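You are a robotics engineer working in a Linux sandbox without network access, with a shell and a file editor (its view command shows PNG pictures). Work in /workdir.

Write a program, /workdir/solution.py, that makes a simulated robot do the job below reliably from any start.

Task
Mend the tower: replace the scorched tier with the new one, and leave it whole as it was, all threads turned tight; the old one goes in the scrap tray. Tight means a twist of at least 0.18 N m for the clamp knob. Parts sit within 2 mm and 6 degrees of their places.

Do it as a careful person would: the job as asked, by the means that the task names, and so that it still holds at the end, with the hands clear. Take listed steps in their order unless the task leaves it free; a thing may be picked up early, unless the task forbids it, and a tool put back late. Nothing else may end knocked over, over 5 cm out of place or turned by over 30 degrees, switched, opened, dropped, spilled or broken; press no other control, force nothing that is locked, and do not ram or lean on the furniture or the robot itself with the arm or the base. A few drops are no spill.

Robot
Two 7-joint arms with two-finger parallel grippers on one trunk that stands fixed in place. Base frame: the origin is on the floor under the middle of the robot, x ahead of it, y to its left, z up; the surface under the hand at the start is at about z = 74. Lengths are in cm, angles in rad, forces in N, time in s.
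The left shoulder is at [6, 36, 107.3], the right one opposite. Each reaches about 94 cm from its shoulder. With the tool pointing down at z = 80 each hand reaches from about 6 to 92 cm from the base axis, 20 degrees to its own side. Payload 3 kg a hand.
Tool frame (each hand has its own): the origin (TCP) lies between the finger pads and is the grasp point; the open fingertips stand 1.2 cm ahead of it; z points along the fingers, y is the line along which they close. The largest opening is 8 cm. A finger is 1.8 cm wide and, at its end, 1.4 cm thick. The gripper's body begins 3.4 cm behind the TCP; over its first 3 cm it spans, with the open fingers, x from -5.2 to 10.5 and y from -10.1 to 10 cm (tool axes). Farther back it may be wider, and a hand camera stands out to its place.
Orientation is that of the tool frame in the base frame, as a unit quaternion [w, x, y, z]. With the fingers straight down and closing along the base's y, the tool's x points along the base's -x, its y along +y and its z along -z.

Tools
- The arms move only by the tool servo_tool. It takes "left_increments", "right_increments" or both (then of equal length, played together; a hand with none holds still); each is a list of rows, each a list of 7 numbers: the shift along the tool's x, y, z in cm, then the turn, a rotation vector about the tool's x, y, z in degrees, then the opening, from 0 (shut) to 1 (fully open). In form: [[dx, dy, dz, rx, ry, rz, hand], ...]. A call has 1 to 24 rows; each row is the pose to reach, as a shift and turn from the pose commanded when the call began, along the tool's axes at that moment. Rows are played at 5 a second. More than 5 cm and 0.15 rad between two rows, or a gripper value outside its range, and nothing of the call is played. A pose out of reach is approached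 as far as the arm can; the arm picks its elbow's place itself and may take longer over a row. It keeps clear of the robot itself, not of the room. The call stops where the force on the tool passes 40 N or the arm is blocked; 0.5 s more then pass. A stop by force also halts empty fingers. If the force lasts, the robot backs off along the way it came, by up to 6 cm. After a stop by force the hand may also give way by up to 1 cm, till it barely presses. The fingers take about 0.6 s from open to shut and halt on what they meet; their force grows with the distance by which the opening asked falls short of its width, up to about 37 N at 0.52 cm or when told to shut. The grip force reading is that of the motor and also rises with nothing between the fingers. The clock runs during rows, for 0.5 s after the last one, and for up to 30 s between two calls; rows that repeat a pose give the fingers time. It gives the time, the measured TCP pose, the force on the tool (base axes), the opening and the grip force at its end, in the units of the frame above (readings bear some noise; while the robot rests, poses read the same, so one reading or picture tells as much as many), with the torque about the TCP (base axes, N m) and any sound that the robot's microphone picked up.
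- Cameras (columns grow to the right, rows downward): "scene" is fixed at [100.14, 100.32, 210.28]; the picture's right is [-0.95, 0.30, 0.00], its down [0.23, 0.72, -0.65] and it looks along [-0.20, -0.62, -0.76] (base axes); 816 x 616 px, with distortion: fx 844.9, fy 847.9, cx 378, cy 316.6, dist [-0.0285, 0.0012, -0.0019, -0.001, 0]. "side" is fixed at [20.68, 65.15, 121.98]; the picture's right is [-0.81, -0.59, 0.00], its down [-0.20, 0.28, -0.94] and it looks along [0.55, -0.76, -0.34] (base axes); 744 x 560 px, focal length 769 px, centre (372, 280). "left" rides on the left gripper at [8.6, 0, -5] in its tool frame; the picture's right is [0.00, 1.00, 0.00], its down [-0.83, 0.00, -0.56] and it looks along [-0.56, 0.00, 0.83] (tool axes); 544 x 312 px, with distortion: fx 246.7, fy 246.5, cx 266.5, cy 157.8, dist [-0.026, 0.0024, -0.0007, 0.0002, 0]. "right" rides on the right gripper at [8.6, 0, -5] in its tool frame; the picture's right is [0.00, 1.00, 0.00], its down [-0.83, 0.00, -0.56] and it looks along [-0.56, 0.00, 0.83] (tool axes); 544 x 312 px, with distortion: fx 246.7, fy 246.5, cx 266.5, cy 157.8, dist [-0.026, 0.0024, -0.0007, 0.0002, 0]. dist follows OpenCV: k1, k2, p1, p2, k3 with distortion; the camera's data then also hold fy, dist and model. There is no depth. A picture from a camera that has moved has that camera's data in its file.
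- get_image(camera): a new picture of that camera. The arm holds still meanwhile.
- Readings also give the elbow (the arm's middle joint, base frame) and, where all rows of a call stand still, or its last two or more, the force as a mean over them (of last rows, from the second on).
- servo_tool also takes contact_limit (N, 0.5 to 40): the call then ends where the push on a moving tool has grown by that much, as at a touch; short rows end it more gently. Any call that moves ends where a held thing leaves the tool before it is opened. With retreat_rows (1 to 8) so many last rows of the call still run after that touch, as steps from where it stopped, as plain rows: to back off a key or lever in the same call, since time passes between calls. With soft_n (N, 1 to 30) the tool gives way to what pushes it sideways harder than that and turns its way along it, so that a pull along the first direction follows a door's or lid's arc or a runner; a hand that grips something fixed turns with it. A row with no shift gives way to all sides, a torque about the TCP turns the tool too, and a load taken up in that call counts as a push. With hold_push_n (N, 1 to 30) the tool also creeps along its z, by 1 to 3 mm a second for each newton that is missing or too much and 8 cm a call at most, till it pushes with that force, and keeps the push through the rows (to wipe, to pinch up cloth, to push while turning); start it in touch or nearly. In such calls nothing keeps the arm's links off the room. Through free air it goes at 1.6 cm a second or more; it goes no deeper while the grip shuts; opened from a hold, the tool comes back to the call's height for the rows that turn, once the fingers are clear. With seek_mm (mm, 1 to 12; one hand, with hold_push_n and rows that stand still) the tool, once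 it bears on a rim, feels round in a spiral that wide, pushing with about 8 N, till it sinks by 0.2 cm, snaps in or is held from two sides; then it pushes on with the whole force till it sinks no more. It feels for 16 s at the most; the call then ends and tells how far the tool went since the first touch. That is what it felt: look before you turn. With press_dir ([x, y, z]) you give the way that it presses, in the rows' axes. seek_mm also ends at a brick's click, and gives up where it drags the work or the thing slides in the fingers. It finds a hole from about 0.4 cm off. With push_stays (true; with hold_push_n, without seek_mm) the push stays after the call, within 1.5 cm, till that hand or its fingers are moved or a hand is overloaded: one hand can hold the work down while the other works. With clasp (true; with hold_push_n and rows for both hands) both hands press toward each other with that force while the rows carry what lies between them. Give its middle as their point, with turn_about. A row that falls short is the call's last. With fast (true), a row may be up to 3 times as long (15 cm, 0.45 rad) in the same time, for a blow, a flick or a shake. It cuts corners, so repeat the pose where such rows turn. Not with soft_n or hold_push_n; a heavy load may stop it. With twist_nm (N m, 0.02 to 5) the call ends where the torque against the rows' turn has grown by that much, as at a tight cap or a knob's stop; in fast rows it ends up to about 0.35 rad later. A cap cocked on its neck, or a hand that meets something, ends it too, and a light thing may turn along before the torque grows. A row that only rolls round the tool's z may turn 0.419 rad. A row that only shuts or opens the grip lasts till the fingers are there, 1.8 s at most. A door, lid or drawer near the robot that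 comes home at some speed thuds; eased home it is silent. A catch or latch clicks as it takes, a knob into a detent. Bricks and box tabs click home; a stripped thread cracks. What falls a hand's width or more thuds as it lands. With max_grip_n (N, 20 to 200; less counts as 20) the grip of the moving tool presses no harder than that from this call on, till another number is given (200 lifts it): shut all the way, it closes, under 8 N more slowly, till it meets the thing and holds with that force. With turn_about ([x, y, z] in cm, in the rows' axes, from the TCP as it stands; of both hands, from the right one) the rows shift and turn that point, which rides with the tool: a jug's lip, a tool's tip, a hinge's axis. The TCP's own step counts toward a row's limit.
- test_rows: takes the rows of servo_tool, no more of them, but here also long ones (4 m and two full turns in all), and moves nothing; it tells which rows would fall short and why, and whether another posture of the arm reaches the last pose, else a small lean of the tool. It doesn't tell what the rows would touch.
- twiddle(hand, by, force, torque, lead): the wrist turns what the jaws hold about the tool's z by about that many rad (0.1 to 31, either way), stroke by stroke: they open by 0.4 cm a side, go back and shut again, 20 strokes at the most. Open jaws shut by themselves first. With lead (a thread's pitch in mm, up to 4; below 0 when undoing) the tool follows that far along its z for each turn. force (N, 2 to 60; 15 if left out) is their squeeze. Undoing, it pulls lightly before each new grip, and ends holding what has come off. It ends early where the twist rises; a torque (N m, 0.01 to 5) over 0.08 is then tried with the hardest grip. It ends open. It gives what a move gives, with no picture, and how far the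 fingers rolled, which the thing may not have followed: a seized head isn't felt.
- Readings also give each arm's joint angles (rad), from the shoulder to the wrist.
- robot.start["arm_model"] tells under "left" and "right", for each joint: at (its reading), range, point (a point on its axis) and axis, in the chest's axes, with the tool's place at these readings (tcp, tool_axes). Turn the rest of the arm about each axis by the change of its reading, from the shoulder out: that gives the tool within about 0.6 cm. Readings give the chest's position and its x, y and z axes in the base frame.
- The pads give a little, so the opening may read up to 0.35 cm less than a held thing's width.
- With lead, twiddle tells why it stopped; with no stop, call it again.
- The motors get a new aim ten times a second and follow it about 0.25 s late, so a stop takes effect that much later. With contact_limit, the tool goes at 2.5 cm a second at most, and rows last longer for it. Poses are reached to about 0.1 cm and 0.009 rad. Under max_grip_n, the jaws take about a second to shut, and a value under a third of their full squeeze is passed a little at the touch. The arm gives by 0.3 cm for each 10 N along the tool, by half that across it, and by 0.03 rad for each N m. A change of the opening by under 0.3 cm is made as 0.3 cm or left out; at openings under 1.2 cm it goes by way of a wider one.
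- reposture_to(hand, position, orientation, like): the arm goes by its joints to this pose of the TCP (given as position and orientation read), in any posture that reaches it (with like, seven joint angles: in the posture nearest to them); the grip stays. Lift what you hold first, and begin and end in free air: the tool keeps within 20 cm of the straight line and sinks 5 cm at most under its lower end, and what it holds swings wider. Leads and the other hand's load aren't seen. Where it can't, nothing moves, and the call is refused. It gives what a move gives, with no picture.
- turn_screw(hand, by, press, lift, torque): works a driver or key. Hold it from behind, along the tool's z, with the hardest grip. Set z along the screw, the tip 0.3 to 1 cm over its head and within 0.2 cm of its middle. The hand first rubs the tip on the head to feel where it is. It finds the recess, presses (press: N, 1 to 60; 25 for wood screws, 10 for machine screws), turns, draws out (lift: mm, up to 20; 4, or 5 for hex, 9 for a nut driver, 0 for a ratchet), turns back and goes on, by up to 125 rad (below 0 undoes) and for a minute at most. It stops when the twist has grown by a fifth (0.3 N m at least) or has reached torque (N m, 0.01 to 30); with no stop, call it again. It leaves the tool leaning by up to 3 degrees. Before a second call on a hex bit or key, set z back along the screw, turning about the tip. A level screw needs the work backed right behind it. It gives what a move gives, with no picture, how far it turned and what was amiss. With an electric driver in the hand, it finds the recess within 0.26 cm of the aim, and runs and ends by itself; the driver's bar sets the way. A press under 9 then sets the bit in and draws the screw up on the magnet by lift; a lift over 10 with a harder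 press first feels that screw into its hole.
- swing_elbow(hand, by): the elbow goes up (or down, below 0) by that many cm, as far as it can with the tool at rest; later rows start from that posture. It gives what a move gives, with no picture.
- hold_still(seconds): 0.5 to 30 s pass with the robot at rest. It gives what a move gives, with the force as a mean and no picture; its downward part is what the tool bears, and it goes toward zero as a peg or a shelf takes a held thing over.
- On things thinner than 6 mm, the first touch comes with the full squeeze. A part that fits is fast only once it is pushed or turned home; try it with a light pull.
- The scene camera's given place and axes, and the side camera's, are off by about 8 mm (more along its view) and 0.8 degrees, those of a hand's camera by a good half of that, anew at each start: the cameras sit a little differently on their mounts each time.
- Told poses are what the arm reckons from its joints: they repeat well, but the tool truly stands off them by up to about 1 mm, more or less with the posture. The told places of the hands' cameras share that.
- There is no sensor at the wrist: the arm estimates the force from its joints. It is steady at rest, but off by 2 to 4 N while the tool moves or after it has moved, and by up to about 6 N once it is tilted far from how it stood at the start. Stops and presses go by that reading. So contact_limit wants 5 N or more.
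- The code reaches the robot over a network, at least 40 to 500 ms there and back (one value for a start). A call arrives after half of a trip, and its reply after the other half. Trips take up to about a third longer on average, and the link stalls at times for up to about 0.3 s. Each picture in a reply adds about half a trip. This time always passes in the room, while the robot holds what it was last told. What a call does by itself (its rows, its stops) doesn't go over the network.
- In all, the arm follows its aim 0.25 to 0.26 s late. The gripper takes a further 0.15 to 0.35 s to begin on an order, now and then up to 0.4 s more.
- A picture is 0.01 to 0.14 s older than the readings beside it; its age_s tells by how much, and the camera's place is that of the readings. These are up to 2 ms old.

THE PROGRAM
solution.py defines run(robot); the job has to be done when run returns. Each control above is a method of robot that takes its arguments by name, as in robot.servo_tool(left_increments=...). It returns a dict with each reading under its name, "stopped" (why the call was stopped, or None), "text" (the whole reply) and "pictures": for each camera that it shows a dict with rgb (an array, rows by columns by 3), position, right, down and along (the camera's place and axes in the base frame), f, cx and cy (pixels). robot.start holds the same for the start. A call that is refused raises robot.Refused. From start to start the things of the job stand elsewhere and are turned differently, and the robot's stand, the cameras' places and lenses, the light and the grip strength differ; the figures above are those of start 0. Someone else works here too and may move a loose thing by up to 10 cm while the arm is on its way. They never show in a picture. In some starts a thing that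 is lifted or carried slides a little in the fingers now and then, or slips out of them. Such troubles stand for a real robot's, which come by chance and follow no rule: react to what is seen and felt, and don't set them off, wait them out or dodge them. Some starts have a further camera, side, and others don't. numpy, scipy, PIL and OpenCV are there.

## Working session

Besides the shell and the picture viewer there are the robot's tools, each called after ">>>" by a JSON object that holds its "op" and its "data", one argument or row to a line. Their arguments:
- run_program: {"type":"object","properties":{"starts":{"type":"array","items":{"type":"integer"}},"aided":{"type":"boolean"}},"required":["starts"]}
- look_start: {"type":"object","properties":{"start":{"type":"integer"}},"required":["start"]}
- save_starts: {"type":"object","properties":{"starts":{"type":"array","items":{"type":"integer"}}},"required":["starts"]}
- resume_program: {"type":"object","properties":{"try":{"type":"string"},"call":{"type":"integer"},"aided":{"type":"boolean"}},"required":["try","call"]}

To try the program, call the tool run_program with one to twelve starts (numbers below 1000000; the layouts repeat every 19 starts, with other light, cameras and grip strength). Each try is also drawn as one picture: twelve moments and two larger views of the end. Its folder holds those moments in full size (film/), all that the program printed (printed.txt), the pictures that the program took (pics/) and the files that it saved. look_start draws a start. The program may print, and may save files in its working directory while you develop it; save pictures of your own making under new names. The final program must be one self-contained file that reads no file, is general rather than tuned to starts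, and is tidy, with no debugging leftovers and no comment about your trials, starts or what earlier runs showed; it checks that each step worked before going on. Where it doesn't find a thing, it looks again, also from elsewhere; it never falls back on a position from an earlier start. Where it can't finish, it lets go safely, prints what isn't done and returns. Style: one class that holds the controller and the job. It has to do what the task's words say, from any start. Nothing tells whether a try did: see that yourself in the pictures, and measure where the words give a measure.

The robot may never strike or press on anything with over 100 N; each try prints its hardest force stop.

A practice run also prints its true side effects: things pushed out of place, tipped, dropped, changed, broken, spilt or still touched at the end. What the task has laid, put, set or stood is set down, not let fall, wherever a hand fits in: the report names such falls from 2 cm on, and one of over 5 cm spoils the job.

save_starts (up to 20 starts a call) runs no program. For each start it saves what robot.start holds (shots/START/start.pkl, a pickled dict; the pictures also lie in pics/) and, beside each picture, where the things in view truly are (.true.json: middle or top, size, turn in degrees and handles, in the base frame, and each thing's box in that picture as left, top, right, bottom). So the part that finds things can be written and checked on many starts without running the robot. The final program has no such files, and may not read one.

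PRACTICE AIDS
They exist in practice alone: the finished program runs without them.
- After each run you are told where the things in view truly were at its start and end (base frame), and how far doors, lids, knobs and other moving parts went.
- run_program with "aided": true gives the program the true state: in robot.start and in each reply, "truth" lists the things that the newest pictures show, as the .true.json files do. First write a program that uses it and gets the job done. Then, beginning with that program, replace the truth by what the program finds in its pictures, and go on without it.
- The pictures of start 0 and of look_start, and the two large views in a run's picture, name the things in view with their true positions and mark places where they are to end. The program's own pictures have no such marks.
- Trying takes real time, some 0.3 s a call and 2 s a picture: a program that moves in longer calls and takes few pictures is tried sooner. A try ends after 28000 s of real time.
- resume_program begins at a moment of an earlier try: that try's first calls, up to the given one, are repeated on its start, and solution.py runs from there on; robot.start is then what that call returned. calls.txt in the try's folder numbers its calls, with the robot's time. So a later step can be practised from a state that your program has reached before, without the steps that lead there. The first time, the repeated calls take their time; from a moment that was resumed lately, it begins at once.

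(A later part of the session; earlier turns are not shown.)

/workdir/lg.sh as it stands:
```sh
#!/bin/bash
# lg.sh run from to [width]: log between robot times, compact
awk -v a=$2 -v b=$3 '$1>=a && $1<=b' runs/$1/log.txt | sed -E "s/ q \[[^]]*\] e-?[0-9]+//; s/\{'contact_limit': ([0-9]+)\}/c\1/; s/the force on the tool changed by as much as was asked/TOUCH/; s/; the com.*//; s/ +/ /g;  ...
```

View /workdir/runs/018_start13/film.png

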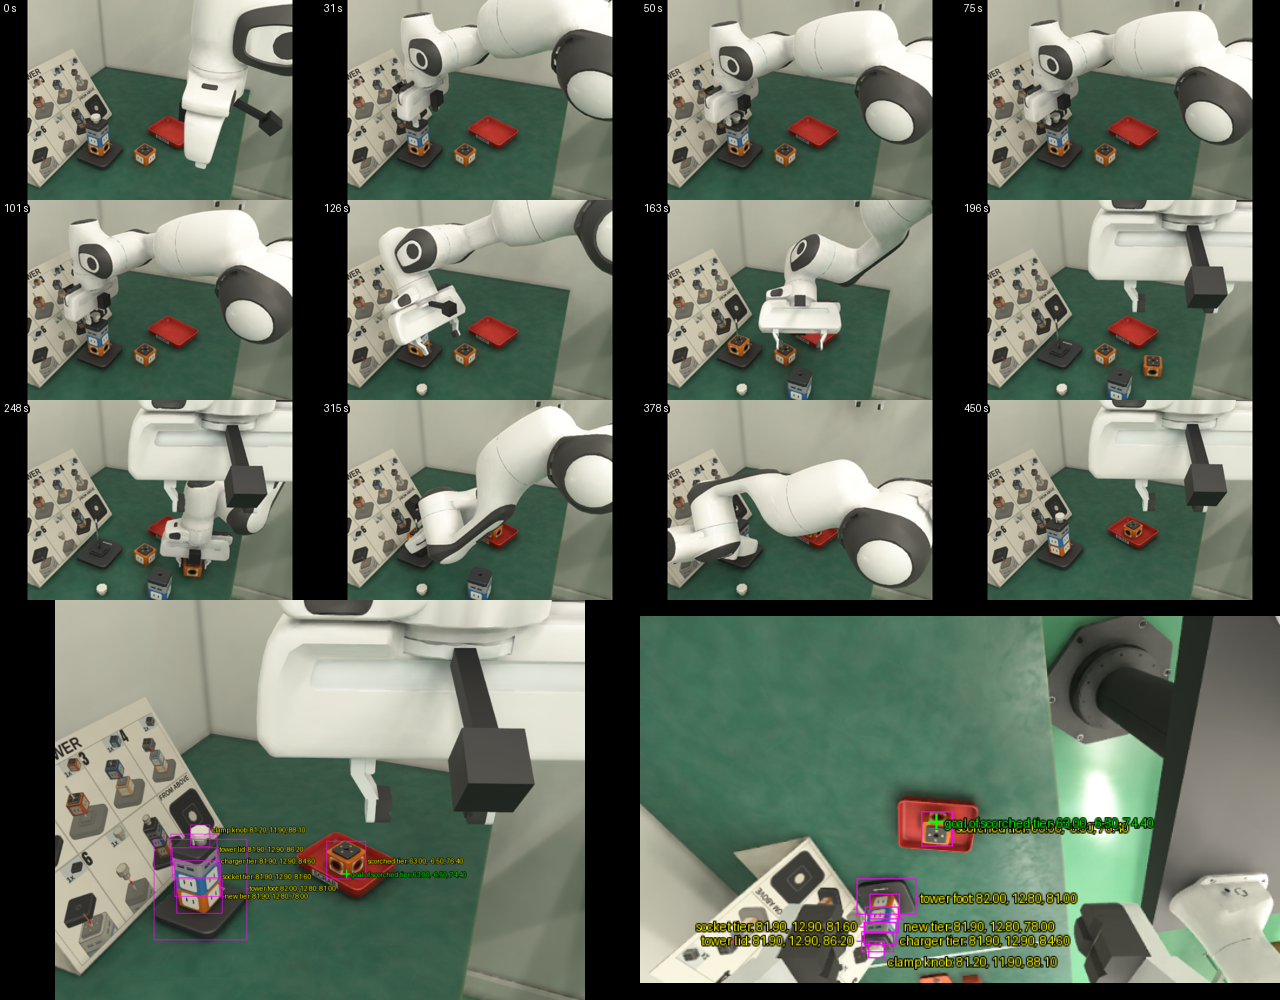

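```bash
cd /workdir && ./lg.sh 018_start13 400 445 | head -48; for s in 8 1 4; do echo == $s; t=$(grep "plan ('knob',)" runs/018_start$s/log.txt | tail -1 | awk '{print $1}'); ./lg.sh 018_start$s $t 600 170| grep -v " 24 \[" ; done
```

```text
 401 #168 l 1 [73.08, 27.19, 76.01] F [0.8, -1.0, 0.0] T-0.07 o 2.88 
 403 #169 l 4 [73.09, 27.19, 79.04] F [-0.5, -0.1, -0.5] T-0.22 o 2.88 
 403 look v048 [73. 27. 79. 60. 90.] | HOLD n17 s0.82 d[0.08 -0.08 0.08] r[0.1 1.1 -0. ] knob [0.09 0.08 0.03] y35; foot [-0.02 -0.03 0.02] y1 n106 s0.94 e0.20
 403 plan ('knob',) left (90, 2.0) from 60 to foot [81.98 12.77] 60
 406 #171 l 11 [75.54, 10.65, 91.46] F [-1.2, 0.2, 0.6] T0.03 o 2.88 
 406 look v049 [76. 11. 91. 60. 90.] | HOLD n18 s0.72 d[0.01 -0.1 0.03] r[0.1 0.5 -0. ] SLID knob [0.48 0.64 0.46] y36; foot [-0.06 0.19 0.02] y1 n190 s0.84 e0.12*; tray [0.01 0.05 -0.01] y0 n66 s0.86 e0.28
 409 #173 l 4 [81.63, 12.43, 91.47] F [0.0, 0.3, 1.9] T-0.02 o 2.88 
 409 look v050 [82. 12. 91. 60. 94.] | HOLD n15 s0.87 d[-0.18 -0.08 0.06] r[0.6 -2.4 0. ] knob [0.46 0.7 0.43] y35 tilt4; foot [-0.06 0.22 0.02] y1 n271 s0.80 e0.13*; tray [0.01 0.05 -0.01] y0 n52 s0.81 e0.41
 411 #175 l 1 [81.62, 12.47, 90.1] F [-2.2, 0.6, 3.6] T-0.02 o 2.88 
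 413 #176 l 4 c7 [81.62, 12.48, 90.11] F [-1.7, 0.6, 2.8] T-0.01 o 2.88 TOUCH; the c 
 414 #177 l 4 c7 [81.63, 12.47, 90.11] F [-1.7, 1.0, 2.5] T0.02 o 2.88 TOUCH; the c 
 414 lowered gap 1.07 knob [0.46 0.74 0.47] y35 tilt4
 420 #178 l 2 {'hold_push_n': 8, 'seek_mm': 4.0} [81.35, 12.15, 88.96] F [-1.7, -0.6, 2.6] T-0.10 o 2.88 it sank and bears again, or is held from two sides
 421 #179 l 1 c7 [81.35, 12.15, 88.96] F [-1.1, -0.7, 1.5] T-0.11 o 2.88 
 421 lowered gap -0.08 knob [0.48 0.72 0.42] y35 tilt3
 422 #180 l 1 [81.33, 12.15, 88.84] F [-0.8, -0.3, 1.9] T-0.15 o 4.68 
 424 #181 l 5 [81.65, 12.6, 96.87] F [-0.3, -0.8, 0.2] T-0.08 o 4.68 
 424 look v051 [82. 13. 97. 60. 94.] | foot [-0. 0.16 0.02] y1 n207 s0.75 e0.14*; tray [0.01 0.05 -0.01] y0 n148 s0.94 e0.27; scor [0.01 0.09 0.05] y1 n115 s0.95 e0.29
 431 #183 l 24 [78.36, 14.62, 95.05] F [-0.2, -0.4, 0.9] T-0.03 o 4.68 
 432 #184 l 3 [78.07, 14.94, 94.95] F [-1.1, -0.8, 0.4] T-0.15 o 4.68 
 434 #185 repos l 0 [78.01, 14.88, 94.94] F [-1.0, -0.5, -0.3] T-0.08 o 4.68 
 434 #186 l 1 [77.97, 15.02, 94.83] F [-0.1, -0.8, -0.1] T-0.09 o 4.68 
 434 look v052 [78. 15. 95. -116. 90.] | foot [-0.05 0.15 0.02] y1 n304 s0.81 e0.14*
 434 MISHAP the knob is not on the rod
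 434 identify ['foot [-0.05 0.15 0.02] y1 e0.1', 'tray [0.01 0.05 -0.01] y0 e0.2', 'leaf [0.22 0.14 -0.05] y0 e0.2', 'scor [0.01 0.09 0.05] y1 e0.2', 'knob [10.87 18.8 -12.9 ] y-30 e0.4'] missing []
 434 MISHAP there is no way to move the knob part
 434 MISHAP there is no way to move the knob part
 434 MISHAP there is no way to move the knob part
 434 MISHAP there is no way to move the knob part
 434 MISHAP there is no way to move the knob part
 434 MISHAP there is no way to move the knob part
 434 MISHAP there is no way to move the knob part
 434 MISHAP there is no way to move the knob part
 434 MISHAP there is no way to move the knob part
 434 MISHAP there is no way to move the knob part
 434 MISHAP there is no way to move the knob part
 434 MISHAP there is no way to move the knob part
 434 MISHAP there is no way to move the knob part
 434 MISHAP there is no way to move the knob part
 434 MISHAP there is no way to move the knob part
== 8
 353 #159 l 4 [72.8, 33.06, 78.96] F [0.6, 0.5, -2.1] T0.01 o 2.87 
 353 look v044 [73. 33. 79. 30. 90.] | HOLD n15 s0.87 d[0.03 -0.04 0.03] r[0.4 1.9 -0. ] knob [-0.13 -0.06 -0.09] y-6; foot [0.07 0.18 0.01] y-1 n47 s0.98 e0.42
 353 plan ('knob',) left (90, 2.0) from 30 to foot [64.57 20.58] 30
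 357 #161 l 12 [64.72, 20.51, 99.98] F [-0.2, -0.4, -1.6] T0.02 o 2.87 
 357 look v045 [65. 21. 100. 30. 90.] | HOLD n18 s0.94 d[0.05 -0.04 -0.01] r[0.1 1.2 -0. ] knob [-0.01 -0. -0.07] y-6; foot [-0.09 0.07 0.01] y-0 n181 s0.82 e0.16*; tray 
 360 #163 l 5 [64.35, 20.44, 91.96] F [0.0, -0.1, 0.7] T-0.15 o 2.87 
 360 look v046 [64. 20. 92. 30. 90.] | HOLD n16 s1.00 d[0.17 -0.03 -0.09] r[0.1 1.1 -0. ] knob [-0.08 0.02 -0.09] y-7; foot [-0.07 0.07 0.01] y-1 n257 s0.91 e0.13*
 362 #165 l 1 [64.46, 20.48, 90.44] F [-0.5, 0.0, -0.6] T-0.06 o 2.87 
 363 #166 l 4 c7 [64.47, 20.42, 89.82] F [0.6, 0.4, 0.9] T-0.08 o 2.87 TOUCH; the c 
 365 #167 l 1 c7 [64.45, 20.4, 89.76] F [-0.3, -0.8, -1.6] T-0.12 o 2.87 TOUCH; the c 
 365 lowered gap 0.31 knob [-0.07 -0.01 -0.09] y-7
 373 #168 l 2 {'hold_push_n': 8, 'seek_mm': 4.0} [64.41, 20.39, 89.4] F [-1.1, 1.2, -0.5] T0.00 o 2.87 it sank and bears again, or is held from two sides
 374 #169 l 1 c7 [64.41, 20.39, 89.4] F [-0.9, 1.8, -0.5] T-0.01 o 2.87 
 374 lowered gap -0.05 knob [-0.11 -0.02 -0.05] y-7
 375 #170 l 1 [64.41, 20.32, 89.28] F [-1.4, -0.8, -0.4] T-0.02 o 4.67 
 377 #171 l 6 [64.29, 20.28, 99.83] F [0.0, -0.4, -2.2] T-0.11 o 4.67 
 377 look v047 [64. 20. 100. 30. 89.] | foot [-0.11 0.1 0.01] y-0 n193 s0.75 e0.15*; tray [-0.11 0.13 -0.01] y-0 n65 s0.94 e0.29
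 386 #174 l 8 [64.43, 20.58, 99.85] F [0.7, -0.7, 0.1] T-0.05 o 4.67 
 386 look v048 [64. 21. 100. -114. 90.] | foot [-0.11 0.14 0.01] y-1 n200 s0.71 e0.15*
 386 knob gap 0.43 [64.5, 20.4, 88.7]
 388 #176 l 1 [64.44, 20.59, 99.85] F [0.7, -0.8, 0.0] T-0.03 o 7.97 
 388 look v049 [64. 21. 100. -114. 90.] | foot [-0.11 0.13 0.02] y-1 n200 s0.73 e0.15*
 391 #178 l 4 [64.37, 20.48, 93.84] F [0.0, -0.4, 0.8] T-0.03 o 7.97 
 391 look v050 [64. 20. 94. -114. 90.] | foot [-0.16 0.1 0.02] y-0 n270 s0.85 e0.13*
 395 #180 l 2 c12 [64.34, 20.52, 89.32] F [0.0, -0.2, 0.5] T0.15 o 7.97 
 396 #181 l 1 [64.34, 20.53, 89.34] F [0.0, -0.1, 0.5] T0.17 o 3.84 
 436 #188 l 9 [64.37, 20.56, 88.93] F [-0.1, 0.8, 0.2] T-0.11 o 3.83 
 468 #189 twidd l 0 {'by': 8.0, 'force': 20, 'torque': 0.27, 'lead': 1.0} [64.11, 20.53, 88.78] F [0.5, 0.7, -0.5] T-0.02 o 4.51 7.994
 496 #190 twidd l 0 {'by': 8.0, 'force': 20, 'torque': 0.27, 'lead': 1.0} [64.11, 20.54, 88.76] F [0.0, -1.1, -1.1] T-0.18 o 4.51 the twist at the wrist rose to the torqu
 509 #191 twidd l 0 {'by': 8.0, 'force': 20, 'torque': 0.27, 'lead': 1.0} [64.11, 20.5, 88.76] F [0.5, -0.6, 0.2] T-0.01 o 4.51 the twist at the wrist rose to the torque 
 510 #192 l 1 [64.11, 20.5, 88.77] F [0.5, -0.6, 0.2] T-0.03 o 6.31 
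 512 #193 l 6 [64.14, 20.51, 99.27] F [-1.2, -0.5, -2.0] T-0.12 o 6.31 
 514 #194 l 1 [64.33, 20.5, 99.79] F [0.7, -0.5, -2.8] T-0.03 o 6.31 
 514 look v051 [64. 20. 100. 90. 90.] | foot [-0.16 0.05 0.01] y-1 n226 s0.88 e0.15*; tray [-0.11 0.13 -0.01] y-0 n56 s0.96 e0.48; scor [-0.05 0.16 0.04] y-0 n49 s0.94 e0
 514 knob gap 0.00 [64.1, 20.5, 88.1]
 517 #196 l 10 [43.99, 41.93, 118.06] F [-0.4, -0.2, -0.5] T-0.01 o 6.31 
== 1
 392 #156 l 4 [58.01, -2.85, 78.95] F [-0.8, 1.2, 1.2] T0.17 o 2.87 
 392 look v047 [58. -3. 79. 15. 90.] | HOLD n16 s0.88 d[-0.03 -0.09 0.03] r[0.4 1.2 0. ] knob [0.01 0.05 -0.06] y-32; foot [-0.01 0.15 0.01] y-0 n23 s1.00 e0.26
 392 plan ('knob',) left (90, 2.0) from 15 to foot [67.69 9.04] 15
 396 #158 l 12 [67.58, 9.07, 100.16] F [0.7, -0.2, 1.5] T0.31 o 2.87 
 396 look v048 [68. 9. 100. 15. 90.] | HOLD n16 s0.88 d[0.07 -0.08 0.03] r[0.4 0.6 0. ] knob [-0.02 0.07 -0.05] y-32; foot [0. 0.21 0.01] y-0 n211 s0.89 e0.15*; tray [-0.
 400 #160 l 5 [67.78, 9.09, 91.97] F [-0.9, -1.2, 2.1] T0.35 o 2.87 
 400 look v049 [68. 9. 92. 15. 90.] | HOLD n15 s0.87 d[-0.01 -0.13 0. ] r[0.4 0.7 0. ] knob [-0.02 -0.01 -0.04] y-32; foot [-0.01 0.2 0.01] y-1 n285 s0.89 e0.13*; tray [-
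 402 #162 l 1 [67.73, 9.07, 90.53] F [0.6, 0.1, 1.4] T0.42 o 2.87 
 404 #163 l 4 c7 [67.7, 9.02, 89.93] F [0.3, 1.2, 2.6] T0.39 o 2.87 TOUCH; the c 
 406 #164 l 2 c7 [67.71, 9.0, 89.92] F [0.5, -0.7, 2.8] T0.36 o 2.87 TOUCH; the c 
 406 lowered gap 0.41 knob [0.01 0. -0.09] y-32
 413 #165 l 2 {'hold_push_n': 8, 'seek_mm': 4.0} [67.45, 8.93, 89.52] F [1.6, -1.0, 1.2] T0.10 o 2.84 it sank and bears again, or is held from two sides
 414 #166 l 1 c7 [67.5, 8.93, 89.5] F [3.5, -1.4, 3.0] T0.10 o 2.84 
 414 lowered gap -0.01 knob [0.01 0.03 -0.11] y-32
 416 #167 l 1 [67.47, 8.89, 89.48] F [0.9, 0.3, 3.1] T0.27 o 4.67 
 418 #168 l 6 [67.28, 8.98, 99.84] F [0.3, 1.1, 1.4] T0.34 o 4.67 
 418 look v050 [67. 9. 100. 15. 90.] | foot [0.01 0.2 0.01] y1 n236 s0.82 e0.15*; tray [-0.11 0.48 -0.01] y0 n103 s0.95 e0.24; scor [-0.03 0.01 0.05] y0 n122 s0.91 e0.23
 429 #171 l 9 [67.66, 9.11, 99.86] F [0.1, 0.3, 1.9] T0.29 o 4.67 
 429 look v051 [68. 9. 100. -122. 90.] | foot [-0.01 0.21 0.01] y0 n207 s0.84 e0.15*
 429 knob gap 0.44 [67.6, 8.9, 88.7]
 432 #173 l 1 [67.66, 9.11, 99.85] F [-0.4, 0.5, 1.4] T0.27 o 7.97 
 432 look v052 [68. 9. 100. -123. 90.] | foot [-0. 0.21 0.01] y1 n205 s0.83 e0.15*
 434 #175 l 4 [67.59, 9.09, 93.86] F [-0.3, 0.9, 2.4] T0.35 o 7.97 
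 434 look v053 [68. 9. 94. -123. 90.] | foot [0.04 0.22 0.01] y1 n255 s0.83 e0.13*
 438 #177 l 2 c12 [67.64, 9.19, 89.27] F [1.2, -0.5, 1.6] T0.30 o 7.97 
 439 #178 l 1 c12 [67.69, 9.07, 89.44] F [0.2, 1.2, 2.0] T0.24 o 7.97 
 442 #179 l 1 [67.71, 9.09, 89.4] F [0.8, -0.6, 3.7] T0.21 o 3.83 
 482 #186 l 9 [67.7, 9.09, 89.0] F [0.3, -1.1, 3.4] T0.13 o 3.92 
 514 #187 twidd l 0 {'by': 8.0, 'force': 20, 'torque': 0.27, 'lead': 1.0} [67.66, 9.06, 88.92] F [-1.2, 0.6, 2.2] T0.23 o 4.47 7.994
 541 #188 twidd l 0 {'by': 8.0, 'force': 20, 'torque': 0.27, 'lead': 1.0} [67.67, 9.1, 88.85] F [0.1, -1.7, 0.4] T0.23 o 4.49 the twist at the wrist rose to the torque as
 554 #189 twidd l 0 {'by': 8.0, 'force': 20, 'torque': 0.27, 'lead': 1.0} [67.68, 9.13, 88.84] F [-0.1, -0.2, 2.6] T0.25 o 4.52 the twist at the wrist rose to the torque 
 555 #190 l 1 [67.68, 9.13, 88.84] F [0.0, -0.1, 2.7] T0.25 o 6.32 
 557 #191 l 6 [67.64, 8.93, 99.32] F [-1.1, -0.5, -0.8] T0.20 o 6.32 
 558 #192 l 1 [67.68, 9.12, 99.87] F [0.2, 0.9, 0.8] T0.16 o 6.32 
 558 look v054 [68. 9. 100. 93. 90.] | foot [-0.06 0.02 0.01] y9 n240 s0.89 e0.15; tray [-0.11 0.48 -0.01] y0 n132 s1.00 e0.28; scor [-0.03 0.01 0.05] y0 n66 s0.82 e0.33
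 558 knob gap -0.11 [67.7, 9.1, 88.1]
 563 #194 l 12 [43.92, 41.99, 117.97] F [-0.5, 1.0, 0.7] T0.17 o 6.32 
== 4
 289 #154 l 4 [61.09, -3.08, 79.0] F [-1.1, 0.6, 0.0] T-0.14 o 2.88 
 289 look v045 [61. -3. 79. -0. 90.] | HOLD n16 s1.00 d[-0.08 0.09 -0.02] r[-0.1 1. 0. ] knob [0.1 0.02 -0.15] y28; foot [-0.03 -0.13 0. ] y0 n37 s0.84 e0.15*
 289 plan ('knob',) left (90, 2.0) from -0 to foot [69.67 9.47] 0
 293 #156 l 12 [69.6, 9.49, 99.96] F [-1.1, -0.5, -0.8] T0.09 o 2.88 
 293 look v046 [70. 9. 100. -0. 90.] | HOLD n17 s1.00 d[-0.09 0.09 0.06] r[-0.4 1.4 0. ] knob [0.11 -0.01 -0.09] y28; foot [0.07 -0.16 0. ] y0 n175 s0.94 e0.15*; tray [-0
 295 #158 l 5 [69.74, 9.46, 91.92] F [0.9, 0.8, 0.2] T-0.01 o 2.88 
 295 look v047 [70. 9. 92. 0. 90.] | HOLD n15 s0.93 d[-0.08 0.08 -0.01] r[-0.2 0.9 -0. ] knob [0.06 -0.04 -0.13] y27; foot [0.03 -0.19 -0. ] y0 n289 s0.89 e0.13*
 297 #160 l 1 [69.7, 9.38, 90.42] F [-0.4, 0.4, -0.5] T-0.08 o 2.88 
 298 #161 l 4 c7 [69.74, 9.48, 89.77] F [-0.6, 1.2, 0.0] T-0.02 o 2.88 TOUCH; the c 
 299 #162 l 1 c7 [69.75, 9.49, 89.77] F [-0.6, 1.2, 0.5] T-0.04 o 2.88 TOUCH; the c 
 299 lowered gap 0.32 knob [0.07 -0.01 -0.08] y27
 304 #163 l 2 {'hold_push_n': 8, 'seek_mm': 4.0} [69.79, 9.57, 89.33] F [-1.3, 1.2, 1.3] T-0.08 o 2.88 it sank and bears again, or is held from two sides
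 305 #164 l 1 c7 [69.79, 9.57, 89.33] F [-1.0, 0.9, 0.3] T-0.08 o 2.88 
 305 lowered gap -0.12 knob [0.11 0.07 -0.12] y27
 306 #165 l 1 [69.87, 9.52, 89.32] F [-0.8, 0.4, -0.2] T-0.09 o 4.68 
 308 #166 l 6 [69.71, 9.54, 99.84] F [-0.9, 0.8, -0.9] T-0.17 o 4.68 
 308 look v048 [70. 10. 100. 0. 90.] | foot [0.05 -0.09 -0. ] y0 n205 s0.85 e0.15*; tray [-0.03 -0.16 -0.02] y0 n32 s1.00 e0.30
 317 #169 l 12 [69.7, 9.35, 99.8] F [-1.2, 1.3, -0.1] T0.07 o 4.68 
 317 look v049 [70. 9. 100. -122. 90.] | foot [0.05 -0.12 -0. ] y0 n232 s0.84 e0.15*
 317 knob gap 0.54 [69.7, 9.5, 88.7]
 319 #171 l 1 [69.71, 9.43, 99.8] F [-1.6, 1.6, -0.5] T0.07 o 7.98 
 319 look v050 [70. 9. 100. -122. 90.] | foot [0.06 -0.1 -0. ] y0 n234 s0.82 e0.15*
 321 #173 l 4 [69.7, 9.34, 93.94] F [-1.0, 0.4, -0.7] T-0.04 o 7.98 
 321 look v051 [70. 9. 94. -122. 90.] | foot [0.06 -0.11 -0. ] y0 n289 s0.81 e0.14*
 324 #175 l 2 c12 [69.8, 9.42, 89.4] F [-0.4, 1.3, -1.2] T-0.03 o 7.98 
 326 #176 l 1 [69.8, 9.42, 89.41] F [-0.4, 1.3, -1.1] T-0.03 o 3.89 
 371 #184 l 9 [69.83, 9.42, 88.96] F [-0.4, 0.5, 0.4] T0.10 o 3.81 
 409 #185 twidd l 0 {'by': 8.0, 'force': 20, 'torque': 0.27, 'lead': 1.0} [69.86, 9.34, 88.85] F [-0.6, 1.1, -0.1] T0.12 o 4.51 the twist at the wrist rose to the torque 
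 421 #186 twidd l 0 {'by': 8.0, 'force': 20, 'torque': 0.27, 'lead': 1.0} [69.86, 9.32, 88.85] F [-1.1, 0.7, -0.5] T-0.01 o 4.51 the twist at the wrist rose to the torque
 422 #187 l 1 [69.86, 9.32, 88.84] F [-1.3, 0.6, -0.4] T0.00 o 6.3 
 424 #188 l 6 [69.85, 9.25, 99.34] F [-1.5, 0.4, -1.3] T-0.01 o 6.3 
 425 #189 l 1 [69.75, 9.38, 99.77] F [-1.4, 0.3, -1.4] T-0.02 o 6.3 
 425 look v052 [70. 9. 100. 97. 90.] | foot [-0.04 0.09 -0. ] y4 n230 s0.90 e0.15; tray [-0.03 -0.16 -0.02] y0 n157 s0.97 e0.30; scor [-0.01 -0.13 0.04] y-0 n82 s0.95 e0.
 425 knob gap 0.14 [69.8, 9.3, 88.1]
 429 #191 l 12 [44.13, 42.02, 118.14] F [0.0, -0.1, -0.9] T0.17 o 6.3 
```

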